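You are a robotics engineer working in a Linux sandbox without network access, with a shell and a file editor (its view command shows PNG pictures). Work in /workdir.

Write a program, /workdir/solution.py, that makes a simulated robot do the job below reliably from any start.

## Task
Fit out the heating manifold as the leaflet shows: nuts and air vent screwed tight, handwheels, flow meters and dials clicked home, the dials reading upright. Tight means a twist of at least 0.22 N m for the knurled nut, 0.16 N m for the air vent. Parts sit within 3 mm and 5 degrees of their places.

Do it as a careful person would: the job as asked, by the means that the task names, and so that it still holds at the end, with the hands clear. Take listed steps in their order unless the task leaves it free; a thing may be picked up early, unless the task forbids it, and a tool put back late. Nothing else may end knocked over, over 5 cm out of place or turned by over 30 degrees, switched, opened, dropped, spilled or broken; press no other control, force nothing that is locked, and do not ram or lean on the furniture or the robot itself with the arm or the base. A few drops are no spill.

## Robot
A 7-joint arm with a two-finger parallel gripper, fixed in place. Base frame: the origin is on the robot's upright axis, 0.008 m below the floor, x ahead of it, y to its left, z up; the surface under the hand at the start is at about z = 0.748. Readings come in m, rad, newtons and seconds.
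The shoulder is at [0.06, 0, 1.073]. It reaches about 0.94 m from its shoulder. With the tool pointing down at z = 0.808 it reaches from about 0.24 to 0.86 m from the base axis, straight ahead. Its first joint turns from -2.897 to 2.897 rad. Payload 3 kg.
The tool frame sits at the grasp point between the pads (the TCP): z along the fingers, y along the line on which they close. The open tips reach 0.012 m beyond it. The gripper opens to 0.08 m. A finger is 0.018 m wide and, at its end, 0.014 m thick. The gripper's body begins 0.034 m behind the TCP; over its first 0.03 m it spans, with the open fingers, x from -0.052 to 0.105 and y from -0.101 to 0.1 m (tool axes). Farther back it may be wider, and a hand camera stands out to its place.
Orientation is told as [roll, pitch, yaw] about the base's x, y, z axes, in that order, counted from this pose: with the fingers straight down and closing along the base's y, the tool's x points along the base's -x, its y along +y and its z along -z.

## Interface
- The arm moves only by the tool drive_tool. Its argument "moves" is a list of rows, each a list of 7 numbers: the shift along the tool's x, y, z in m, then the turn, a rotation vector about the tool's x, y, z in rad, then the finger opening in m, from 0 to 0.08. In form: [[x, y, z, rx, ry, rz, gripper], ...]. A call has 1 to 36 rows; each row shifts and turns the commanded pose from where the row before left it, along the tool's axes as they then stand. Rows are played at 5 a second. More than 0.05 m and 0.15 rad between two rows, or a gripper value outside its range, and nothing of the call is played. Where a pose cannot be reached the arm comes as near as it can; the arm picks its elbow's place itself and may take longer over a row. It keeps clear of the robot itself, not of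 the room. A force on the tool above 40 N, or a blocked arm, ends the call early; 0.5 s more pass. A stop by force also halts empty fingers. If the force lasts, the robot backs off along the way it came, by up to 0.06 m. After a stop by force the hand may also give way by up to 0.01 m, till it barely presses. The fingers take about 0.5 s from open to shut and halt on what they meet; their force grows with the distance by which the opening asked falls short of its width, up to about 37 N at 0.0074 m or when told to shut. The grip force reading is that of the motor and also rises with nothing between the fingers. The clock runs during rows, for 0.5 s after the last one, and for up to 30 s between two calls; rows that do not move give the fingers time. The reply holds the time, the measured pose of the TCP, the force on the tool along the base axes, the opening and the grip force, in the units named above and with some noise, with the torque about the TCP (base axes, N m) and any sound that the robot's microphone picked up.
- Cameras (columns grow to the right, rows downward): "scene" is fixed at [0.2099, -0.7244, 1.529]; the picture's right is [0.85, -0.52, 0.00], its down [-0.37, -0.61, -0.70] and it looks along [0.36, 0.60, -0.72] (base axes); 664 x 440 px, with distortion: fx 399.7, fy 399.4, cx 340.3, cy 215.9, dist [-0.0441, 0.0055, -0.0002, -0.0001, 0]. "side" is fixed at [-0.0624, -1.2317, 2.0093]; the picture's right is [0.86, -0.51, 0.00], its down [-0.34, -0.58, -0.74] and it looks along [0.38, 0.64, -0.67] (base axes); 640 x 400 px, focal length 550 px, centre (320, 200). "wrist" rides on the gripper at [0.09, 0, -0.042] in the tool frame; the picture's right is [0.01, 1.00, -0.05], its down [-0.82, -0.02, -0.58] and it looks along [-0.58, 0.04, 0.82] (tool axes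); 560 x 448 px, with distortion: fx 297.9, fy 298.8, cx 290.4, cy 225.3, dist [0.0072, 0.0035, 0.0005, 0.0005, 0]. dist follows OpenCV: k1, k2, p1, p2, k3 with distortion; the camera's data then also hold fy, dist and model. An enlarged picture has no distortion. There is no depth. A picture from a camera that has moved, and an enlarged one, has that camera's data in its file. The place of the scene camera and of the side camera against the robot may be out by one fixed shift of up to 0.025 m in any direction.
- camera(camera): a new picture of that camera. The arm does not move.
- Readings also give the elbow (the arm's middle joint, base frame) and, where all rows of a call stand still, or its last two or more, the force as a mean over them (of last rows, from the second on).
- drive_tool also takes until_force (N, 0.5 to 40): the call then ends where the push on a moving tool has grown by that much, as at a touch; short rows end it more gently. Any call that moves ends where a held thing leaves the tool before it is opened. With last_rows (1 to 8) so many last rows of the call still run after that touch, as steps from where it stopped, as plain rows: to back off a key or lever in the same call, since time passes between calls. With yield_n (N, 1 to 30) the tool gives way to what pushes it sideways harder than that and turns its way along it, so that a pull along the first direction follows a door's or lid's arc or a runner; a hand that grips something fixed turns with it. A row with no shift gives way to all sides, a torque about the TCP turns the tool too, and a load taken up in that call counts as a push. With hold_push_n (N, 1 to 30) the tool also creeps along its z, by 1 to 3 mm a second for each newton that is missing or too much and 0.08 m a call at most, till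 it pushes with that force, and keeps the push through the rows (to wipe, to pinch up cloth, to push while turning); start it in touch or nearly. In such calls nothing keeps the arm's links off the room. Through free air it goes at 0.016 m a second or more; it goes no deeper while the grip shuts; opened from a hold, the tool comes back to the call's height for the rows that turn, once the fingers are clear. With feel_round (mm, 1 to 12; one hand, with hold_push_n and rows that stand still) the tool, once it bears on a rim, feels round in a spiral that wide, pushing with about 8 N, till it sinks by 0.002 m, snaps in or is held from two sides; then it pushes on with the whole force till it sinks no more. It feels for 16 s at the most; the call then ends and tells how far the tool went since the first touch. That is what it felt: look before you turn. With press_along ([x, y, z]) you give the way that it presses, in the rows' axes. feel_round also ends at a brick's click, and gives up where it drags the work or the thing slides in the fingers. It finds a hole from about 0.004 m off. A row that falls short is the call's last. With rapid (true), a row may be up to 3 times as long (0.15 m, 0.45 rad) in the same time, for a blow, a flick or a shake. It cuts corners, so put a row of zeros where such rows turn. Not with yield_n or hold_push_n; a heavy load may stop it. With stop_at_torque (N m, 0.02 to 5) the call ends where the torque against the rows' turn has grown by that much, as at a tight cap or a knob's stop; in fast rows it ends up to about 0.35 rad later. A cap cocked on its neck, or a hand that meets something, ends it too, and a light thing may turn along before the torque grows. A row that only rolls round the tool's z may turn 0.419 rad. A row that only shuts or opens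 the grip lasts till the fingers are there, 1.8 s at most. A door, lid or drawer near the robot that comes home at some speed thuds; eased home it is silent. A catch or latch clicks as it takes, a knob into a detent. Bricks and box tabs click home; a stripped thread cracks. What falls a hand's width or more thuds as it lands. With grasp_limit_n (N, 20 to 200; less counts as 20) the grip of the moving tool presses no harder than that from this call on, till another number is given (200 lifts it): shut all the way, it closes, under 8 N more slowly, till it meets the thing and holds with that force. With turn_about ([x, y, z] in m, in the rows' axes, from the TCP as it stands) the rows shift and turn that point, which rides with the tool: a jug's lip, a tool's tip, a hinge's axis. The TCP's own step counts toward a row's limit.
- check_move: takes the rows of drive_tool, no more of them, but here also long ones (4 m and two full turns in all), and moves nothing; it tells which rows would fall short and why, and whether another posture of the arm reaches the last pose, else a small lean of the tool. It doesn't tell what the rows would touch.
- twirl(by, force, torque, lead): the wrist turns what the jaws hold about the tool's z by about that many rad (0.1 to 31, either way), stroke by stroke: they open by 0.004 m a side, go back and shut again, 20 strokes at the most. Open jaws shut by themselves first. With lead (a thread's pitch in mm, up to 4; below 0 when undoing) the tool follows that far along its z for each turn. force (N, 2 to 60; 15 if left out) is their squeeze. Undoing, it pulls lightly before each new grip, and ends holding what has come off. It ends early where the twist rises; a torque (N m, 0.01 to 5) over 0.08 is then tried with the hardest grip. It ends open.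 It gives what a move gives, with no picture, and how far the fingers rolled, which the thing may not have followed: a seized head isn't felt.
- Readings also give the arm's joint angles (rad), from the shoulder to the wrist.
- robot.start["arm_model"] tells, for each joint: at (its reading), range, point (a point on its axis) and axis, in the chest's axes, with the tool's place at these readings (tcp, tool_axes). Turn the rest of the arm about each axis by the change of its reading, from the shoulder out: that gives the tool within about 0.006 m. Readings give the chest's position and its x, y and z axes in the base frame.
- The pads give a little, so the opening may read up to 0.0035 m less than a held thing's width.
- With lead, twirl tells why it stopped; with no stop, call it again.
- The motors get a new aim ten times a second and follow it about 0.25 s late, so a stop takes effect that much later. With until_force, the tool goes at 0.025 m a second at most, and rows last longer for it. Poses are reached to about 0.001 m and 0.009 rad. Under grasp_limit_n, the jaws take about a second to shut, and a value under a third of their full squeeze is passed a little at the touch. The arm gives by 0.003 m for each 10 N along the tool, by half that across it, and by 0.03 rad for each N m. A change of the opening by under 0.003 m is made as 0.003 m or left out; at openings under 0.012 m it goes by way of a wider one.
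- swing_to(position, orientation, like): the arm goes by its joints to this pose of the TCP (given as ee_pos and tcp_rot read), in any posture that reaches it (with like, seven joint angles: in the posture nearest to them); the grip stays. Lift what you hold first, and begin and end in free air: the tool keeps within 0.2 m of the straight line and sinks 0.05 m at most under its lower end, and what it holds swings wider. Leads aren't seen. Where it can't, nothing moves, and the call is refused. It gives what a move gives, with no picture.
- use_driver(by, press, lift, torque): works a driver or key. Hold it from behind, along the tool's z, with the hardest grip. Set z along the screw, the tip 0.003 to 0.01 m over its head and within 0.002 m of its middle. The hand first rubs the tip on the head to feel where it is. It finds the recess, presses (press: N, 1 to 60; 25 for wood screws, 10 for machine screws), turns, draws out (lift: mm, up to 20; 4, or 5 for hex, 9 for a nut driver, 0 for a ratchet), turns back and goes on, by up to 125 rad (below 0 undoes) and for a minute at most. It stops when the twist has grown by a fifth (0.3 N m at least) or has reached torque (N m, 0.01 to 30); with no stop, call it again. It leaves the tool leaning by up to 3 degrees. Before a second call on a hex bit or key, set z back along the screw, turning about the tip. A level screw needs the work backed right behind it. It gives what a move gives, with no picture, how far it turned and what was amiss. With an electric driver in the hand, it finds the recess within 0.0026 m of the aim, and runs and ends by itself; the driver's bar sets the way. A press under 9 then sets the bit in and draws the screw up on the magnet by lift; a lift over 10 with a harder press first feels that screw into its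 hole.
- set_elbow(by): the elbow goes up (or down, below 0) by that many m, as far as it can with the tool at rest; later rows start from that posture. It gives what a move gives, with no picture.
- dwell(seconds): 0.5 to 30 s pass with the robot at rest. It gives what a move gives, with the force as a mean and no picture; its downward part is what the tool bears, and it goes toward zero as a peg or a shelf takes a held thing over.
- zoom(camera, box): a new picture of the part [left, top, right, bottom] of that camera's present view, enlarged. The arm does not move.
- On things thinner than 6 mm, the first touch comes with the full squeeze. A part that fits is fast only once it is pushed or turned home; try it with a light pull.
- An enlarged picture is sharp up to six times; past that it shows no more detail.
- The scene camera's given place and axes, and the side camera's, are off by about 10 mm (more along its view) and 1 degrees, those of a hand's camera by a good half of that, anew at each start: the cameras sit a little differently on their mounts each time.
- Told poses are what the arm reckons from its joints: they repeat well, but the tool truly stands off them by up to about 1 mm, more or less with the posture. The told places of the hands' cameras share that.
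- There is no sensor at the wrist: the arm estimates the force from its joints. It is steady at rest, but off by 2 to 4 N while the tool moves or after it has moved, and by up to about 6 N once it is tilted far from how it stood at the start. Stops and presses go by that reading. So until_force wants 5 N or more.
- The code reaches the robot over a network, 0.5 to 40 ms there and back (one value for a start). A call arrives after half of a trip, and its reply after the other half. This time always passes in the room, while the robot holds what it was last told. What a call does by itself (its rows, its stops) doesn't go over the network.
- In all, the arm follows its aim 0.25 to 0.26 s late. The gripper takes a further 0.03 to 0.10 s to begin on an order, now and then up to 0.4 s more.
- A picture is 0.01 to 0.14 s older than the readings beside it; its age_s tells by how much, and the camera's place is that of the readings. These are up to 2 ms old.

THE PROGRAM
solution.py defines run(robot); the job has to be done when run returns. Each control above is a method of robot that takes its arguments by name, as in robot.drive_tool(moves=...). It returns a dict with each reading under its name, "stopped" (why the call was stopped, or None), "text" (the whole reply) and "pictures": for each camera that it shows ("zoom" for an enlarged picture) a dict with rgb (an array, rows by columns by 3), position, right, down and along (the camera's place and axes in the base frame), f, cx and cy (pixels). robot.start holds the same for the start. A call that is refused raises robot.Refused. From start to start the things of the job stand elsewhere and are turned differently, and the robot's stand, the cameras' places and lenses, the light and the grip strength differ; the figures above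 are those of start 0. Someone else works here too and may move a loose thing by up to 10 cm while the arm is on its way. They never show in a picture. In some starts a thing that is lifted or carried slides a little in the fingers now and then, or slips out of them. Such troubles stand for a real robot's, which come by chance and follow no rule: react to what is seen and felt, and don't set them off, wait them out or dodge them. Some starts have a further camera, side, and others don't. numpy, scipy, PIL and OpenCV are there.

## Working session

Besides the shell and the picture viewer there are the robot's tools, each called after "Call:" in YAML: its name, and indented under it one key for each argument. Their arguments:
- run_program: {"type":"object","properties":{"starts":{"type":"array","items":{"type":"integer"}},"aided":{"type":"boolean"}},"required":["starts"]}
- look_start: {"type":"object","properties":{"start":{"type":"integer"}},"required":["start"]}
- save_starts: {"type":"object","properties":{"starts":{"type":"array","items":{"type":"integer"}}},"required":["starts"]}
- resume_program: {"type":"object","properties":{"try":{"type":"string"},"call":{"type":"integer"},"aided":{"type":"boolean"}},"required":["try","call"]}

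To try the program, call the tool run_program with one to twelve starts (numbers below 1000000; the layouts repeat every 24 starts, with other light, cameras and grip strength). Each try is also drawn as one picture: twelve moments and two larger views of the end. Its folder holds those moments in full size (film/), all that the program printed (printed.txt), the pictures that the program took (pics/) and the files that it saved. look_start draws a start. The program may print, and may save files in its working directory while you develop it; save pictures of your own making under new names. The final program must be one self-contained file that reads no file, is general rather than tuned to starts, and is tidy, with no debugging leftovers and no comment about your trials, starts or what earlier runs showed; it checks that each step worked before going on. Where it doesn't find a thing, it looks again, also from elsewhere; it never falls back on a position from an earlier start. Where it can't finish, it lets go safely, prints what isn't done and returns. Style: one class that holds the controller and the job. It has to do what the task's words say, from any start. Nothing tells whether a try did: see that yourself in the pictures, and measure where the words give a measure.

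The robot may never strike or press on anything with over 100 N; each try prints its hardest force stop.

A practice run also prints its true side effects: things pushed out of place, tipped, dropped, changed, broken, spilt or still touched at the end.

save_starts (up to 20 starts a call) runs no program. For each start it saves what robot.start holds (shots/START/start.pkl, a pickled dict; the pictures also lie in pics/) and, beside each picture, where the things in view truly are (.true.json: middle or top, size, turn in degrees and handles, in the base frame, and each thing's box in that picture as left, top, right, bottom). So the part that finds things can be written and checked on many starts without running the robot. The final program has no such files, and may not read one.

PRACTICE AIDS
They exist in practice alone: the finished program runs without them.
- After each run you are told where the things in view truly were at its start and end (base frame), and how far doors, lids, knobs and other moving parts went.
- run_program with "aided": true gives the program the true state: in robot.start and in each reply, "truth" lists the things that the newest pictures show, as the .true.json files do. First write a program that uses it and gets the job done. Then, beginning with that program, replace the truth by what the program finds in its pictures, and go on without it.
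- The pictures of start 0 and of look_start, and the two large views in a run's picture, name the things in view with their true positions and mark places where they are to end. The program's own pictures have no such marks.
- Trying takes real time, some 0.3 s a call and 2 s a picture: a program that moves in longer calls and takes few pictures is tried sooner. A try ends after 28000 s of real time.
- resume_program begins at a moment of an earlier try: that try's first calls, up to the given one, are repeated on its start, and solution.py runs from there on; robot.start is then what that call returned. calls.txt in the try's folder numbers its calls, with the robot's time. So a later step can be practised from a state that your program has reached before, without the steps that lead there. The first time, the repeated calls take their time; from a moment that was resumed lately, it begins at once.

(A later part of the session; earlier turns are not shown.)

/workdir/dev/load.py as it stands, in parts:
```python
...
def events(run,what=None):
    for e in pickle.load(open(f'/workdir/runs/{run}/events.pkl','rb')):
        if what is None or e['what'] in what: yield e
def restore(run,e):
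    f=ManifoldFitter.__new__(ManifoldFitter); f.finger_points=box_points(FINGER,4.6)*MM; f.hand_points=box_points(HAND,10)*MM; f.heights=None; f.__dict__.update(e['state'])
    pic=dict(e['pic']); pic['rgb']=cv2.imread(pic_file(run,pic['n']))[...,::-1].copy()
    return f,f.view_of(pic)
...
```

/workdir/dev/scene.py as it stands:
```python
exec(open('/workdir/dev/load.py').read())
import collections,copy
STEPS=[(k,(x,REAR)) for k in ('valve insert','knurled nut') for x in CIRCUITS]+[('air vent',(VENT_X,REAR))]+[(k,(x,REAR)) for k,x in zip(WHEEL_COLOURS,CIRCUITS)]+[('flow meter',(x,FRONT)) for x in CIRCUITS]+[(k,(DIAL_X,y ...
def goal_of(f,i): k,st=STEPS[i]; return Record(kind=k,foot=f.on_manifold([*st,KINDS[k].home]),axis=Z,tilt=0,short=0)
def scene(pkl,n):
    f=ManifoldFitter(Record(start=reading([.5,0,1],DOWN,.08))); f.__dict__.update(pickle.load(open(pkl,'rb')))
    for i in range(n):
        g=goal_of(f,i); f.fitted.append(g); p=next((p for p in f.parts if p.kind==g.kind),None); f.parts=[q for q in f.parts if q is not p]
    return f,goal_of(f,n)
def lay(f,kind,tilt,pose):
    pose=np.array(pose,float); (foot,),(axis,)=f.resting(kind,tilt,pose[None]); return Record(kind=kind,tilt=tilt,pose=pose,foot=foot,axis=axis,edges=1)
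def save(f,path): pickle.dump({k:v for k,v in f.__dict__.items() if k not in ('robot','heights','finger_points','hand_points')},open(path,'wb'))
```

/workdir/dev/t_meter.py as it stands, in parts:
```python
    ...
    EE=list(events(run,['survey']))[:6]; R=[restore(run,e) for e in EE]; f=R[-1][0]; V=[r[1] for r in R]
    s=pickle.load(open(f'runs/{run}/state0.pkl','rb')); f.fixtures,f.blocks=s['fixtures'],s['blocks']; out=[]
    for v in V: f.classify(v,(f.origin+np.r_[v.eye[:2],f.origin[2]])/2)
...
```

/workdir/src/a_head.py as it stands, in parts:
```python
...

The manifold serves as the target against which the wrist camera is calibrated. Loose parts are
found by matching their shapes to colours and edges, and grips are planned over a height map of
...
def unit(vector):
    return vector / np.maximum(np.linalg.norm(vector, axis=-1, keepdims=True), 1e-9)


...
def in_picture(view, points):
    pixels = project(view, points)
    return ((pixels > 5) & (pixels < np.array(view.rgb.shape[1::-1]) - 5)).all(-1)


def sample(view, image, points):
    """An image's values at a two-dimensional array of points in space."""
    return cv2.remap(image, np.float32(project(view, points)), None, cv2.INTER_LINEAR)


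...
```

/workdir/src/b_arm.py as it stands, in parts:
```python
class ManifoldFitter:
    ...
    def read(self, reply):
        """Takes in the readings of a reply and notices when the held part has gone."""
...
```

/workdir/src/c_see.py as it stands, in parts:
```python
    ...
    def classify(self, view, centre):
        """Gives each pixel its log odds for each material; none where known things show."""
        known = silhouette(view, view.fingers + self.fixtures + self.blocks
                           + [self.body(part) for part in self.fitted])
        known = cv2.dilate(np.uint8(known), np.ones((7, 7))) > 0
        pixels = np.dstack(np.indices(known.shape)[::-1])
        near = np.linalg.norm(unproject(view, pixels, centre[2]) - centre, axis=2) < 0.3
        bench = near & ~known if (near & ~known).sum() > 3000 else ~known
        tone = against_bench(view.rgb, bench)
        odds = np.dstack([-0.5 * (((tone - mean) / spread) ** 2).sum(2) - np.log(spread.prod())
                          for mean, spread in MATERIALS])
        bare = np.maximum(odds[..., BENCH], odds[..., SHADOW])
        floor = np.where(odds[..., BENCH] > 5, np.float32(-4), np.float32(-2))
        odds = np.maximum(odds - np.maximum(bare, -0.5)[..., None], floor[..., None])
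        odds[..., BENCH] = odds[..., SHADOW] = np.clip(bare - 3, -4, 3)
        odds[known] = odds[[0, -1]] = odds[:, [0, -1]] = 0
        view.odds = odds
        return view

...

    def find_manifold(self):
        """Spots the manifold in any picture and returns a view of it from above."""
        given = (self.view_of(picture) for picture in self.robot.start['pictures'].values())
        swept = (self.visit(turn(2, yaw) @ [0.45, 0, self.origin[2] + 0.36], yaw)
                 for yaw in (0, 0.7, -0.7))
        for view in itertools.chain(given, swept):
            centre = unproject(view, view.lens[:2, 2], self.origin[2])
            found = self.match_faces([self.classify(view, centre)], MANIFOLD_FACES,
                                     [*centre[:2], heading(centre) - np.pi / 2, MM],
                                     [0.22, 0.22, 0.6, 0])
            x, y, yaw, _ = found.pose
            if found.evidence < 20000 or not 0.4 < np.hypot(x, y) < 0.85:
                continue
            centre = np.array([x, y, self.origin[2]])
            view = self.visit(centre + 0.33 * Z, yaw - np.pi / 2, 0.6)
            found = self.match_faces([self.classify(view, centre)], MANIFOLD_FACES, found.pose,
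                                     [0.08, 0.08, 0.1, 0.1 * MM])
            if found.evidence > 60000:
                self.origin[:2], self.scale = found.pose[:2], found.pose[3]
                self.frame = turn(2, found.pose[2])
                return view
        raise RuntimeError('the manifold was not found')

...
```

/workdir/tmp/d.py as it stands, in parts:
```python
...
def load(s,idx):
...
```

Call:
run_program:
  starts: [156,157,158,159,160,161,162,163,164,165,166,167]

```text
start 156: the program ran to its end; ended at 1184 s after 386 calls; force stops 0; side effects: none; picture: runs/059_start156/film.png
truly, at the start (base frame, m): valve insert middle [0.753, 0.273, 0.761], turned 83.0 degrees; valve insert middle [0.756, 0.132, 0.761], turned -42.0 degrees; valve insert middle [0.725, 0.499, 0.761], turned -5.0 degrees; knurled nut middle [0.473, -0.06, 0.746], turned -167.0 degrees; knurled nut middle [0.578, 0.354, 0.746], turned -163.0 degrees; knurled nut middle [0.495, 0.274, 0.746], turned 141.0 degrees; blue handwheel middle [0.585, -0.303, 0.749], turned -97.0 degrees; green handwheel middle [0.431, 0.299, 0.749], turned -96.0 degrees; yellow handwheel middle [0.482, -0.16, 0.749], turned -93.0 degrees; flow meter middle [0.864, -0.314, 0.75], turned 12.0 degrees; flow meter middle [0.723, -0.14, 0.75], turned 76.0 degrees; flow meter middle [0.734, -0.016, 0.75], turned 45.0 degrees; pressure gauge middle [0.495, 0.176, 0.758], turned 26.0 degrees; dial thermometer middle [0.719, 0.075, 0.758], turned -160.0 degrees; air vent middle [0.474, -0.231, 0.754], turned 105.0 degrees; meter block middle [0.698, -0.287, 0.747], turned -61.0 degrees
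truly, at the end (base frame, m): valve insert middle [0.656, 0.105, 0.819], turned 94.0 degrees; valve insert middle [0.653, 0.047, 0.819], turned -37.0 degrees; valve insert middle [0.65, -0.011, 0.819], turned 135.0 degrees; knurled nut middle [0.653, 0.047, 0.811], turned -73.0 degrees; knurled nut middle [0.656, 0.104, 0.811], turned -147.0 degrees; knurled nut middle [0.65, -0.011, 0.811], turned 130.0 degrees; blue handwheel middle [0.656, 0.104, 0.841], turned 167.0 degrees; green handwheel middle [0.653, 0.047, 0.841], turned -106.0 degrees; yellow handwheel middle [0.65, -0.011, 0.841], turned -172.0 degrees; flow meter middle [0.574, -0.007, 0.824], turned -89.0 degrees; flow meter middle [0.576, 0.05, 0.824], turned -94.0 degrees; flow meter middle [0.579, 0.108, 0.824], turned 128.0 degrees; pressure gauge middle [0.658, 0.164, 0.816], turned -94.0 degrees; dial thermometer middle [0.582, 0.167, 0.816], turned -93.0 degrees; air vent middle [0.648, -0.07, 0.823], turned 106.0 degrees; valve block middle [0.678, 0.389, 0.763], turned -54.0 degrees

start 157: the program ran to its end; ended at 1242 s after 429 calls; force stops 0; side effects: none; picture: runs/059_start157/film.png
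truly, at the start (base frame, m): valve insert middle [0.559, 0.276, 0.77], turned -36.0 degrees; valve insert middle [0.834, 0.309, 0.77], turned -94.0 degrees; valve insert middle [0.633, 0.399, 0.77], turned -141.0 degrees; knurled nut middle [0.604, 0.531, 0.756], turned 25.0 degrees; knurled nut middle [0.507, 0.243, 0.756], turned 98.0 degrees; knurled nut middle [0.608, -0.239, 0.756], turned -9.0 degrees; blue handwheel middle [0.552, -0.273, 0.759], turned -99.0 degrees; green handwheel middle [0.619, -0.193, 0.759], turned -110.0 degrees; yellow handwheel middle [0.435, 0.377, 0.759], turned -79.0 degrees; flow meter middle [0.819, -0.293, 0.76], turned -32.0 degrees; flow meter middle [0.54, -0.212, 0.759], turned -134.0 degrees; flow meter middle [0.685, -0.383, 0.76], turned -43.0 degrees; pressure gauge middle [0.793, 0.24, 0.768], turned 60.0 degrees; dial thermometer middle [0.507, -0.098, 0.768], turned 99.0 degrees; air vent middle [0.812, -0.149, 0.764], turned 128.0 degrees; meter block middle [0.728, -0.239, 0.757], turned -87.0 degrees
truly, at the end (base frame, m): valve insert middle [0.689, 0.075, 0.829], turned -20.0 degrees; valve insert middle [0.691, 0.017, 0.829], turned -80.0 degrees; valve insert middle [0.688, 0.132, 0.829], turned -136.0 degrees; knurled nut middle [0.689, 0.075, 0.821], turned -57.0 degrees; knurled nut middle [0.688, 0.133, 0.821], turned 60.0 degrees; knurled nut middle [0.691, 0.017, 0.821], turned 31.0 degrees; blue handwheel middle [0.688, 0.133, 0.851], turned -104.0 degrees; green handwheel middle [0.689, 0.075, 0.851], turned -53.0 degrees; yellow handwheel middle [0.691, 0.017, 0.851], turned -102.0 degrees; flow meter middle [0.612, 0.072, 0.834], turned -169.0 degrees; flow meter middle [0.611, 0.13, 0.834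], turned 128.0 degrees; flow meter middle [0.614, 0.015, 0.834], turned -81.0 degrees; pressure gauge middle [0.686, 0.192, 0.826], turned -89.0 degrees; dial thermometer middle [0.609, 0.19, 0.826], turned -88.0 degrees; air vent middle [0.693, -0.043, 0.833], turned 65.0 degrees; valve block middle [0.732, 0.365, 0.757], turned -93.0 degrees

start 158: the program ran to its end; ended at 1383 s after 459 calls; force stops 1, the hardest at 40 N; side effects: none; picture: runs/059_start158/film.png
truly, at the start (base frame, m): valve insert middle [0.812, 0.175, 0.758], turned 52.0 degrees; valve insert middle [0.472, 0.079, 0.758], turned 27.0 degrees; valve insert middle [0.621, 0.328, 0.758], turned 78.0 degrees; knurled nut middle [0.8, 0.326, 0.741], turned -73.0 degrees; knurled nut middle [0.411, 0.167, 0.741], turned 179.0 degrees; knurled nut middle [0.74, 0.069, 0.741], turned -144.0 degrees; blue handwheel middle [0.413, -0.374, 0.745], turned -98.0 degrees; green handwheel middle [0.562, -0.352, 0.745], turned -95.0 degrees; yellow handwheel middle [0.51, -0.376, 0.745], turned -83.0 degrees; flow meter middle [0.472, -0.595, 0.745], turned 112.0 degrees; flow meter middle [0.336, -0.45, 0.745], turned 161.0 degrees; flow meter middle [0.762, -0.379, 0.745], turned -11.0 degrees; pressure gauge middle [0.679, -0.052, 0.754], turned 35.0 degrees; dial thermometer middle [0.673, -0.163, 0.754], turned -144.0 degrees; air vent middle [0.653, -0.607, 0.75], turned 164.0 degrees; meter block middle [0.625, -0.449, 0.743], turned -107.0 degrees
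truly, at the end (base frame, m): valve insert middle [0.626, -0.121, 0.823], turned 70.0 degrees; valve insert middle [0.623, -0.186, 0.823], turned 33.0 degrees; valve insert middle [0.63, -0.057, 0.823], turned 81.0 degrees; knurled nut middle [0.622, -0.186, 0.815], turned -22.0 degrees; knurled nut middle [0.63, -0.056, 0.815], turned 73.0 degrees; knurled nut middle [0.626, -0.121, 0.815], turned 107.0 degrees; blue handwheel middle [0.63, -0.056, 0.848], turned -48.0 degrees; green handwheel middle [0.626, -0.121, 0.848], turned 151.0 degrees; yellow handwheel middle [0.622, -0.186, 0.848], turned -61.0 degrees; flow meter middle [0.54, -0.116, 0.829], turned -143.0 degrees; flow meter middle [0.543, -0.051, 0.829], turned -108.0 degrees; flow meter middle [0.536, -0.181, 0.829], turned -152.0 degrees; pressure gauge middle [0.633, 0.011, 0.82], turned -94.0 degrees; dial thermometer middle [0.547, 0.015, 0.82], turned -93.0 degrees; air vent middle [0.619, -0.253, 0.828], turned -77.0 degrees; valve block middle [0.645, 0.204, 0.743], turned -46.0 degrees

start 159: the program ran to its end; ended at 1365 s after 438 calls; force stops 0; side effects: none; picture: runs/059_start159/film.png
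truly, at the start (base frame, m): valve insert middle [0.478, 0.158, 0.767], turned 98.0 degrees; valve insert middle [0.813, 0.426, 0.767], turned -27.0 degrees; valve insert middle [0.54, 0.366, 0.767], turned 177.0 degrees; knurled nut middle [0.734, 0.193, 0.752], turned -108.0 degrees; knurled nut middle [0.435, 0.253, 0.752], turned 85.0 degrees; knurled nut middle [0.495, 0.326, 0.752], turned -46.0 degrees; blue handwheel middle [0.505, -0.263, 0.756], turned -59.0 degrees; green handwheel middle [0.646, -0.187, 0.756], turned -41.0 degrees; yellow handwheel middle [0.62, -0.305, 0.756], turned -87.0 degrees; flow meter middle [0.768, -0.163, 0.756], turned 157.0 degrees; flow meter middle [0.74, -0.089, 0.756], turned -123.0 degrees; flow meter middle [0.761, -0.266, 0.756], turned 156.0 degrees; pressure gauge middle [0.754, 0.298, 0.764], turned -155.0 degrees; dial thermometer middle [0.456, -0.198, 0.764], turned -46.0 degrees; air vent middle [0.496, -0.459, 0.76], turned -43.0 degrees
truly, at the end (base frame, m): valve insert middle [0.664, 0.013, 0.822], turned 103.0 degrees; valve insert middle [0.669, -0.042, 0.822], turned 125.0 degrees; valve insert middle [0.66, 0.068, 0.822], turned -178.0 degrees; knurled nut middle [0.669, -0.042, 0.815], turned 35.0 degrees; knurled nut middle [0.664, 0.013, 0.815], turned -146.0 degrees; knurled nut middle [0.66, 0.068, 0.815], turned 79.0 degrees; blue handwheel middle [0.66, 0.068, 0.844], turned -42.0 degrees; green handwheel middle [0.664, 0.013, 0.844], turned -163.0 degrees; yellow handwheel middle [0.669, -0.042, 0.844], turned -31.0 degrees; flow meter middle [0.586, 0.062, 0.827], turned 84.0 degrees; flow meter middle [0.595, -0.048, 0.827], turned -79.0 degrees; flow meter middle [0.591, 0.007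, 0.827], turned -126.0 degrees; pressure gauge middle [0.655, 0.125, 0.82], turned -86.0 degrees; dial thermometer middle [0.582, 0.12, 0.82], turned -86.0 degrees; air vent middle [0.673, -0.099, 0.826], turned 102.0 degrees; valve block middle [0.643, 0.333, 0.754], turned -112.0 degrees

start 160: the program ran to its end; ended at 1694 s after 577 calls; force stops 1, the hardest at 40 N; side effects: none; picture: runs/059_start160/film.png
truly, at the start (base frame, m): valve insert middle [0.567, 0.358, 0.76], turned -96.0 degrees; valve insert middle [0.797, 0.418, 0.76], turned 50.0 degrees; valve insert middle [0.736, 0.534, 0.76], turned 49.0 degrees; knurled nut middle [0.736, 0.424, 0.744], turned -19.0 degrees; knurled nut middle [0.462, 0.478, 0.744], turned -33.0 degrees; knurled nut middle [0.453, 0.375, 0.744], turned -8.0 degrees; blue handwheel middle [0.443, -0.052, 0.748], turned -79.0 degrees; green handwheel middle [0.462, -0.169, 0.748], turned -66.0 degrees; yellow handwheel middle [0.53, -0.157, 0.748], turned -88.0 degrees; flow meter middle [0.566, -0.39, 0.748], turned -29.0 degrees; flow meter middle [0.738, 0.013, 0.748], turned 96.0 degrees; flow meter middle [0.784, -0.111, 0.748], turned 144.0 degrees; pressure gauge middle [0.707, 0.324, 0.757], turned 4.0 degrees; dial thermometer middle [0.728, 0.19, 0.757], turned 44.0 degrees; air vent middle [0.546, -0.281, 0.753], turned 178.0 degrees; meter block middle [0.688, -0.21, 0.746], turned -87.0 degrees
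truly, at the end (base frame, m): valve insert middle [0.659, 0.119, 0.826], turned -34.0 degrees; valve insert middle [0.655, 0.183, 0.826], turned -146.0 degrees; valve insert middle [0.663, 0.054, 0.826], turned 180.0 degrees; knurled nut middle [0.663, 0.054, 0.818], turned 117.0 degrees; knurled nut middle [0.655, 0.183, 0.818], turned -53.0 degrees; knurled nut middle [0.659, 0.119, 0.818], turned -88.0 degrees; blue handwheel middle [0.655, 0.183, 0.851], turned -129.0 degrees; green handwheel middle [0.659, 0.119, 0.851], turned -77.0 degrees; yellow handwheel middle [0.663, 0.054, 0.851], turned -66.0 degrees; flow meter middle [0.569, 0.178, 0.832], turned 175.0 degrees; flow meter middle [0.577, 0.048, 0.832], turned -77.0 degrees; flow meter middle [0.573, 0.113, 0.832], turned -127.0 degrees; pressure gauge middle [0.651, 0.25, 0.823], turned -87.0 degrees; dial thermometer middle [0.564, 0.245, 0.823], turned -86.0 degrees; air vent middle [0.667, -0.013, 0.831], turned 39.0 degrees; valve block middle [0.659, 0.448, 0.746], turned -85.0 degrees

start 161: the program ran to its end; ended at 1418 s after 486 calls; force stops 0; side effects: none; picture: runs/059_start161/film.png
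truly, at the start (base frame, m): valve insert middle [0.677, 0.395, 0.77], turned -93.0 degrees; valve insert middle [0.798, 0.202, 0.77], turned -29.0 degrees; valve insert middle [0.748, -0.001, 0.77], turned 50.0 degrees; knurled nut middle [0.831, 0.088, 0.755], turned -176.0 degrees; knurled nut middle [0.595, 0.236, 0.755], turned -98.0 degrees; knurled nut middle [0.477, 0.182, 0.755], turned 90.0 degrees; blue handwheel middle [0.422, -0.483, 0.759], turned -85.0 degrees; green handwheel middle [0.449, -0.272, 0.759], turned -88.0 degrees; yellow handwheel middle [0.521, -0.354, 0.759], turned -109.0 degrees; flow meter middle [0.719, -0.312, 0.759], turned 118.0 degrees; flow meter middle [0.734, -0.403, 0.759], turned 80.0 degrees; flow meter middle [0.549, -0.646, 0.759], turned -24.0 degrees; pressure gauge middle [0.718, -0.079, 0.767], turned 175.0 degrees; dial thermometer middle [0.704, -0.233, 0.767], turned -122.0 degrees; air vent middle [0.661, -0.566, 0.763], turned 152.0 degrees; valve block middle [0.681, 0.175, 0.757], turned -117.0 degrees
truly, at the end (base frame, m): valve insert middle [0.62, -0.159, 0.827], turned 155.0 degrees; valve insert middle [0.621, -0.046, 0.827], turned 33.0 degrees; valve insert middle [0.621, -0.102, 0.827], turned 55.0 degrees; knurled nut middle [0.62, -0.159, 0.819], turned 4.0 degrees; knurled nut middle [0.621, -0.046, 0.819], turned 161.0 degrees; knurled nut middle [0.621, -0.103, 0.819], turned 23.0 degrees; blue handwheel middle [0.621, -0.046, 0.849], turned -22.0 degrees; green handwheel middle [0.621, -0.103, 0.849], turned -42.0 degrees; yellow handwheel middle [0.62, -0.159, 0.849], turned -177.0 degrees; flow meter middle [0.545, -0.158, 0.832], turned -124.0 degrees; flow meter middle [0.545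, -0.102, 0.832], turned -130.0 degrees; flow meter middle [0.546, -0.045, 0.832], turned 154.0 degrees; pressure gauge middle [0.622, 0.012, 0.824], turned -91.0 degrees; dial thermometer middle [0.547, 0.013, 0.824], turned -91.0 degrees; air vent middle [0.619, -0.218, 0.831], turned -163.0 degrees; valve block middle [0.681, 0.175, 0.757], turned -117.0 degrees

start 162: the program ran to its end; ended at 1172 s after 422 calls; force stops 0; side effects: none; picture: runs/059_start162/film.png
truly, at the start (base frame, m): valve insert middle [0.48, 0.198, 0.755], turned 145.0 degrees; valve insert middle [0.672, 0.169, 0.755], turned 30.0 degrees; valve insert middle [0.737, 0.112, 0.755], turned 2.0 degrees; knurled nut middle [0.802, 0.34, 0.74], turned -166.0 degrees; knurled nut middle [0.334, 0.064, 0.74], turned -151.0 degrees; knurled nut middle [0.714, 0.245, 0.74], turned -8.0 degrees; blue handwheel middle [0.445, -0.307, 0.744], turned -85.0 degrees; green handwheel middle [0.519, -0.221, 0.744], turned -72.0 degrees; yellow handwheel middle [0.567, -0.302, 0.744], turned -75.0 degrees; flow meter middle [0.82, -0.325, 0.744], turned -19.0 degrees; flow meter middle [0.717, -0.042, 0.744], turned -144.0 degrees; flow meter middle [0.714, -0.39, 0.744], turned 140.0 degrees; pressure gauge middle [0.463, 0.319, 0.752], turned 64.0 degrees; dial thermometer middle [0.46, -0.38, 0.752], turned 17.0 degrees; air vent middle [0.543, -0.489, 0.749], turned 19.0 degrees; meter block middle [0.667, -0.275, 0.742], turned -121.0 degrees
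truly, at the end (base frame, m): valve insert middle [0.625, 0.062, 0.815], turned -166.0 degrees; valve insert middle [0.625, 0.003, 0.815], turned 5.0 degrees; valve insert middle [0.623, -0.057, 0.815], turned 30.0 degrees; knurled nut middle [0.623, -0.056, 0.808], turned 1.0 degrees; knurled nut middle [0.625, 0.003, 0.808], turned -124.0 degrees; knurled nut middle [0.626, 0.062, 0.808], turned -70.0 degrees; blue handwheel middle [0.626, 0.062, 0.838], turned -46.0 degrees; green handwheel middle [0.625, 0.003, 0.838], turned -128.0 degrees; yellow handwheel middle [0.623, -0.056, 0.838], turned -103.0 degrees; flow meter middle [0.545, 0.005, 0.82], turned -152.0 degrees; flow meter middle [0.544, -0.055, 0.82], turned -112.0 degrees; flow meter middle [0.547, 0.064, 0.82], turned 108.0 degrees; pressure gauge middle [0.627, 0.124, 0.813], turned -92.0 degrees; dial thermometer middle [0.548, 0.126, 0.813], turned -91.0 degrees; air vent middle [0.622, -0.118, 0.82], turned 51.0 degrees; valve block middle [0.609, 0.322, 0.742], turned -95.0 degrees

start 163: the program ran to its end; ended at 1179 s after 394 calls; force stops 0; side effects: none; picture: runs/059_start163/film.png
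truly, at the start (base frame, m): valve insert middle [0.863, 0.351, 0.758], turned 86.0 degrees; valve insert middle [0.662, 0.416, 0.758], turned 159.0 degrees; valve insert middle [0.511, 0.212, 0.758], turned -90.0 degrees; knurled nut middle [0.484, -0.172, 0.742], turned 162.0 degrees; knurled nut middle [0.815, 0.261, 0.742], turned 10.0 degrees; knurled nut middle [0.62, 0.312, 0.742], turned -30.0 degrees; blue handwheel middle [0.536, -0.193, 0.746], turned -77.0 degrees; green handwheel middle [0.429, 0.174, 0.746], turned -98.0 degrees; yellow handwheel middle [0.618, -0.345, 0.746], turned -115.0 degrees; flow meter middle [0.751, 0.002, 0.746], turned 20.0 degrees; flow meter middle [0.501, -0.281, 0.746], turned 179.0 degrees; flow meter middle [0.843, -0.303, 0.746], turned -31.0 degrees; pressure gauge middle [0.775, 0.174, 0.755], turned -98.0 degrees; dial thermometer middle [0.764, 0.064, 0.755], turned 26.0 degrees; air vent middle [0.739, -0.457, 0.751], turned -98.0 degrees
truly, at the end (base frame, m): valve insert middle [0.692, -0.023, 0.822], turned -119.0 degrees; valve insert middle [0.694, 0.039, 0.822], turned 142.0 degrees; valve insert middle [0.696, 0.102, 0.822], turned -40.0 degrees; knurled nut middle [0.694, 0.039, 0.813], turned -56.0 degrees; knurled nut middle [0.692, -0.023, 0.814], turned -44.0 degrees; knurled nut middle [0.696, 0.102, 0.813], turned -45.0 degrees; blue handwheel middle [0.696, 0.102, 0.846], turned -94.0 degrees; green handwheel middle [0.694, 0.039, 0.846], turned -132.0 degrees; yellow handwheel middle [0.692, -0.023, 0.846], turned -116.0 degrees; flow meter middle [0.612, 0.105, 0.827], turned -61.0 degrees; flow meter middle [0.61, 0.042, 0.827], turned -133.0 degrees; flow meter middle [0.608, -0.021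, 0.827], turned -171.0 degrees; pressure gauge middle [0.698, 0.167, 0.819], turned -92.0 degrees; dial thermometer middle [0.614, 0.17, 0.819], turned -91.0 degrees; air vent middle [0.69, -0.089, 0.826], turned -14.0 degrees; valve block middle [0.747, 0.343, 0.744], turned -94.0 degrees

start 164: the program ran to its end; ended at 1236 s after 419 calls; force stops 0; side effects: none; picture: runs/059_start164/film.png
truly, at the start (base frame, m): valve insert middle [0.437, 0.445, 0.754], turned -90.0 degrees; valve insert middle [0.489, 0.353, 0.754], turned 105.0 degrees; valve insert middle [0.592, 0.49, 0.754], turned -2.0 degrees; knurled nut middle [0.455, 0.256, 0.739], turned -82.0 degrees; knurled nut middle [0.72, 0.366, 0.739], turned 25.0 degrees; knurled nut middle [0.766, 0.308, 0.739], turned 55.0 degrees; blue handwheel middle [0.835, -0.226, 0.742], turned -82.0 degrees; green handwheel middle [0.447, -0.261, 0.742], turned -84.0 degrees; yellow handwheel middle [0.593, -0.162, 0.742], turned -74.0 degrees; flow meter middle [0.855, -0.099, 0.743], turned -111.0 degrees; flow meter middle [0.583, -0.43, 0.743], turned -152.0 degrees; flow meter middle [0.466, -0.363, 0.743], turned -35.0 degrees; pressure gauge middle [0.709, 0.449, 0.747], turned 95.0 degrees; dial thermometer middle [0.472, -0.148, 0.751], turned -152.0 degrees; air vent middle [0.471, -0.023, 0.747], turned -153.0 degrees
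truly, at the end (base frame, m): valve insert middle [0.637, 0.126, 0.813], turned -84.0 degrees; valve insert middle [0.638, 0.067, 0.813], turned 110.0 degrees; valve insert middle [0.637, 0.185, 0.813], turned 15.0 degrees; knurled nut middle [0.637, 0.185, 0.805], turned -146.0 degrees; knurled nut middle [0.638, 0.067, 0.805], turned 99.0 degrees; knurled nut middle [0.637, 0.126, 0.806], turned 5.0 degrees; blue handwheel middle [0.637, 0.185, 0.836], turned -76.0 degrees; green handwheel middle [0.637, 0.126, 0.836], turned -152.0 degrees; yellow handwheel middle [0.638, 0.067, 0.836], turned -75.0 degrees; flow meter middle [0.559, 0.066, 0.818], turned -85.0 degrees; flow meter middle [0.558, 0.184, 0.818], turned 155.0 degrees; flow meter middle [0.559, 0.125, 0.818], turned 103.0 degrees; pressure gauge middle [0.637, 0.245, 0.81], turned -90.0 degrees; dial thermometer middle [0.558, 0.245, 0.81], turned -90.0 degrees; air vent middle [0.638, 0.006, 0.818], turned -26.0 degrees; valve block middle [0.661, 0.431, 0.74], turned -90.0 degrees

start 165: the program ran to its end; ended at 1436 s after 503 calls; force stops 1, the hardest at 40 N; side effects: none; picture: runs/059_start165/film.png
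truly, at the start (base frame, m): valve insert middle [0.78, 0.136, 0.755], turned -83.0 degrees; valve insert middle [0.782, 0.074, 0.755], turned -30.0 degrees; valve insert middle [0.821, 0.301, 0.755], turned -148.0 degrees; knurled nut middle [0.656, 0.486, 0.739], turned 36.0 degrees; knurled nut middle [0.525, 0.05, 0.739], turned -136.0 degrees; knurled nut middle [0.638, 0.197, 0.739], turned -14.0 degrees; blue handwheel middle [0.462, -0.338, 0.742], turned -117.0 degrees; green handwheel middle [0.61, -0.311, 0.742], turned -117.0 degrees; yellow handwheel middle [0.56, -0.245, 0.742], turned -108.0 degrees; flow meter middle [0.799, -0.397, 0.743], turned -83.0 degrees; flow meter middle [0.608, -0.492, 0.743], turned 101.0 degrees; flow meter middle [0.763, -0.073, 0.743], turned -4.0 degrees; pressure gauge middle [0.605, 0.33, 0.752], turned -120.0 degrees; dial thermometer middle [0.742, 0.01, 0.752], turned 67.0 degrees; air vent middle [0.483, -0.236, 0.748], turned 41.0 degrees
truly, at the end (base frame, m): valve insert middle [0.688, -0.032, 0.819], turned -64.0 degrees; valve insert middle [0.685, -0.095, 0.819], turned 156.0 degrees; valve insert middle [0.693, 0.032, 0.819], turned 26.0 degrees; knurled nut middle [0.693, 0.032, 0.811], turned 87.0 degrees; knurled nut middle [0.685, -0.096, 0.811], turned -84.0 degrees; knurled nut middle [0.689, -0.032, 0.811], turned -37.0 degrees; blue handwheel middle [0.693, 0.032, 0.844], turned 102.0 degrees; green handwheel middle [0.689, -0.032, 0.844], turned -83.0 degrees; yellow handwheel middle [0.685, -0.096, 0.844], turned 145.0 degrees; flow meter middle [0.6, -0.09, 0.825], turned 150.0 degrees; flow meter middle [0.604, -0.027, 0.825], turned -135.0 degrees; flow meter middle [0.608, 0.037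, 0.825], turned 27.0 degrees; pressure gauge middle [0.697, 0.098, 0.816], turned -94.0 degrees; dial thermometer middle [0.612, 0.103, 0.816], turned -94.0 degrees; air vent middle [0.681, -0.161, 0.824], turned 44.0 degrees; valve block middle [0.746, 0.314, 0.74], turned -106.0 degrees

start 166: the program ran to its end; ended at 1121 s after 370 calls; force stops 0; side effects: none; picture: runs/059_start166/film.png
truly, at the start (base frame, m): valve insert middle [0.875, 0.271, 0.754], turned 18.0 degrees; valve insert middle [0.568, 0.396, 0.754], turned -75.0 degrees; valve insert middle [0.738, 0.12, 0.754], turned 138.0 degrees; knurled nut middle [0.449, 0.284, 0.739], turned -66.0 degrees; knurled nut middle [0.802, -0.007, 0.739], turned -150.0 degrees; knurled nut middle [0.604, 0.307, 0.739], turned -62.0 degrees; blue handwheel middle [0.587, -0.34, 0.743], turned -81.0 degrees; green handwheel middle [0.647, -0.203, 0.743], turned -91.0 degrees; yellow handwheel middle [0.668, -0.335, 0.743], turned -45.0 degrees; flow meter middle [0.578, -0.264, 0.743], turned -143.0 degrees; flow meter middle [0.494, -0.295, 0.743], turned 117.0 degrees; flow meter middle [0.714, -0.52, 0.743], turned -127.0 degrees; pressure gauge middle [0.797, 0.152, 0.751], turned 150.0 degrees; dial thermometer middle [0.843, -0.263, 0.751], turned -139.0 degrees; air vent middle [0.471, -0.212, 0.747], turned 115.0 degrees; meter block middle [0.767, -0.278, 0.741], turned -94.0 degrees
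truly, at the end (base frame, m): valve insert middle [0.697, -0.055, 0.811], turned -176.0 degrees; valve insert middle [0.688, 0.06, 0.811], turned -70.0 degrees; valve insert middle [0.692, 0.002, 0.811], turned 133.0 degrees; knurled nut middle [0.693, 0.002, 0.804], turned -81.0 degrees; knurled nut middle [0.697, -0.055, 0.804], turned 6.0 degrees; knurled nut middle [0.688, 0.059, 0.804], turned 72.0 degrees; blue handwheel middle [0.688, 0.059, 0.833], turned -76.0 degrees; green handwheel middle [0.693, 0.002, 0.833], turned -61.0 degrees; yellow handwheel middle [0.697, -0.055, 0.833], turned -68.0 degrees; flow meter middle [0.621, -0.061, 0.816], turned -146.0 degrees; flow meter middle [0.617, -0.004, 0.816], turned -110.0 degrees; flow meter middle [0.612, 0.053, 0.816], turned 114.0 degrees; pressure gauge middle [0.684, 0.118, 0.809], turned -85.0 degrees; dial thermometer middle [0.608, 0.112, 0.809], turned -85.0 degrees; air vent middle [0.702, -0.114, 0.816], turned 59.0 degrees; valve block middle [0.755, 0.282, 0.741], turned -126.0 degrees

start 167: the program ran to its end; ended at 1102 s after 382 calls; force stops 0; side effects: none; picture: runs/059_start167/film.png
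truly, at the start (base frame, m): valve insert middle [0.553, 0.174, 0.771], turned -46.0 degrees; valve insert middle [0.719, 0.094, 0.771], turned -148.0 degrees; valve insert middle [0.544, 0.234, 0.771], turned 88.0 degrees; knurled nut middle [0.76, 0.288, 0.756], turned 174.0 degrees; knurled nut middle [0.493, -0.511, 0.756], turned 64.0 degrees; knurled nut middle [0.765, 0.16, 0.756], turned -101.0 degrees; blue handwheel middle [0.589, -0.337, 0.76], turned -33.0 degrees; green handwheel middle [0.533, -0.246, 0.76], turned -91.0 degrees; yellow handwheel middle [0.485, 0.026, 0.76], turned -92.0 degrees; flow meter middle [0.787, -0.446, 0.76], turned -79.0 degrees; flow meter middle [0.769, -0.062, 0.76], turned 63.0 degrees; flow meter middle [0.777, -0.374, 0.76], turned -163.0 degrees; pressure gauge middle [0.573, 0.327, 0.768], turned 149.0 degrees; dial thermometer middle [0.892, -0.221, 0.768], turned -32.0 degrees; air vent middle [0.506, -0.33, 0.765], turned -152.0 degrees
truly, at the end (base frame, m): valve insert middle [0.668, -0.042, 0.831], turned -16.0 degrees; valve insert middle [0.669, -0.102, 0.831], turned -150.0 degrees; valve insert middle [0.667, 0.017, 0.831], turned 142.0 degrees; knurled nut middle [0.667, 0.017, 0.823], turned -101.0 degrees; knurled nut middle [0.668, -0.042, 0.823], turned 34.0 degrees; knurled nut middle [0.669, -0.102, 0.823], turned -14.0 degrees; blue handwheel middle [0.667, 0.017, 0.854], turned -128.0 degrees; green handwheel middle [0.668, -0.042, 0.854], turned 145.0 degrees; yellow handwheel middle [0.669, -0.102, 0.854], turned -36.0 degrees; flow meter middle [0.589, -0.043, 0.836], turned -108.0 degrees; flow meter middle [0.59, -0.103, 0.836], turned -128.0 degrees; flow meter middle [0.588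, 0.016, 0.836], turned 123.0 degrees; pressure gauge middle [0.666, 0.079, 0.828], turned -90.0 degrees; dial thermometer middle [0.587, 0.077, 0.828], turned -89.0 degrees; air vent middle [0.67, -0.163, 0.836], turned 99.0 degrees; valve block middle [0.678, 0.325, 0.758], turned -134.0 degrees
```

View /workdir/runs/059_start160/film.png

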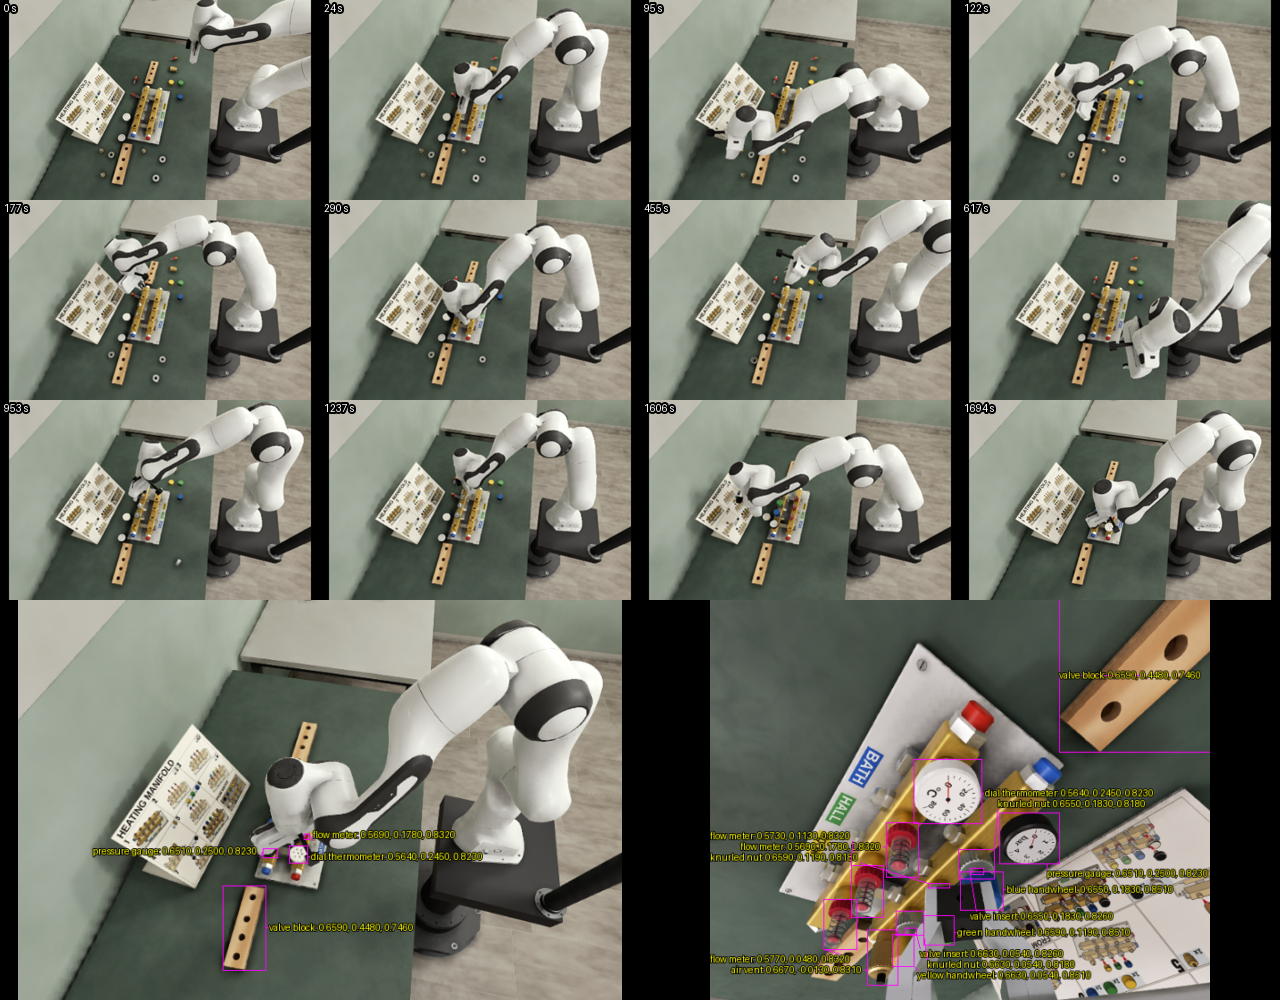

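```bash
cd /workdir && ls runs/059_start160 runs/059_start160/pics | head -30; head -3 runs/059_start160/calls.txt; grep -h -i -v -E "^[0-9]+ [0-9.]+ s [a-z_]+$" runs/059_start1*/calls.txt | cut -c1-120 | sed -E 's/^[0-9]+ [0-9.]+ s //; s/[0-9]+/N/g' | sort | uniq -c | sort -rn | head; cat runs/059_*/printed.txt; ls tmp | grep -i leaf; cat dev/t_leaf2.py | head -40
```

```text
runs/059_start160:
calls.txt
film
film.png
pics
printed.txt
solution.py

runs/059_start160/pics:
000_scene.json
000_scene.png
000_side.json
000_side.png
000_wrist.json
000_wrist.png
004_wrist.json
004_wrist.png
007_wrist.json
007_wrist.png
011_wrist.json
011_wrist.png
015_wrist.json
015_wrist.png
018_wrist.json
018_wrist.png
022_wrist.json
022_wrist.png
025_wrist.json
025_wrist.png
030_wrist.json
1 4.6 s swing_to
2 5.5 s drive_tool
3 5.5 s camera
exec(open('/workdir/dev/scene.py').read())
VAR={'old':SRC,'wide':SRC}
NS={}
for k,s in VAR.items():
    NS[k]={}; exec(s.replace("pose, _ = search(lambda poses: sum(match(","pose, self.sc = search(lambda poses: sum(match(").replace("        rim = np.linspace(corners","        self.first=pose\n        rim = np.linspace(corners"),NS[k])
R=[r.split('/')[1] for r in glob.glob('runs/0[2345]*/state0.pkl') if int(r[5:8])>=24]
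R=[r for r in sorted(R,key=lambda r:int(r.split('start')[1])%24) if int(r.split('start')[1])%2==int(sys.argv[1])]
for run in R:
    E=list(events(run,['survey']))[:6]; RR=[restore(run,e) for e in E]; f=RR[-1][0]; V=[r[1] for r in RR]
    for view in V: f.classify(view, (f.origin + np.r_[view.eye[:2], f.origin[2]]) / 2)
    guess = [*f.on_manifold([0, 300, 0])[:2], heading(f.frame[:, 0]), MM]; out=[]
    for k in NS:
        l=NS[k]['ManifoldFitter'].match_faces(f,V,LEAFLET_FACES,guess,[0.15, 0.15, 0.25, 0.07*MM],1+(k!='old'))
        out.append('%d %d %.1f w%d e%.2f'%(*(l.pose*[1000,1000,57.3,420000]),f.sc))
    if abs(float(out[0].split('e')[1])-float(out[1].split('e')[1]))>.08 or run.endswith('71'): print(int(run.split('start')[1])%24,run[9:],'%d %d %.1f w%d |'%tuple(f.first*[1000,1000,57.3,420000]),' | '.join(out),flush=True)
```

```bash
cd /workdir && cat > dev/t_leaf3.py <<'E'
exec(open('/workdir/dev/scene.py').read())
import json
from PIL import Image
tiles=[]
for run in sorted(glob.glob('runs/05[04]_*/state0.pkl')):
    run=run.split('/')[1]
    st=pickle.load(open(f'runs/{run}/state0.pkl','rb')); c=st['fixtures'][-1][:4]
    u,v=np.meshgrid(np.linspace(-.04,1.04,300),np.linspace(1.06,-.06,220))
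    P=c[0]+u[...,None]*(c[1]-c[0])+v[...,None]*(c[3]-c[0])
    best=None
    for e in events(run,['survey','calibrate','find_manifold']):
        f,view=restore(run,e)[:2]
        n=np.cross(c[1]-c[0],c[3]-c[0]); d=view.eye-c.mean(0)
        s=in_picture(view,P).mean()**4*(n@unit(d))/(d@d)
        if best is None or s>best[0]: best=s,view
    t=sample(best[1],best[1].rgb,P).copy(); cv2.putText(t,run[9:],(2,215),0,0.5,(255,0,0),1); tiles.append(t)
Image.fromarray(np.vstack([np.hstack(tiles[i:i+6]) for i in range(0,24,6)])).save('tmp/leaflets.png')
E
python dev/t_leaf3.py
```

```text
(no output)
```

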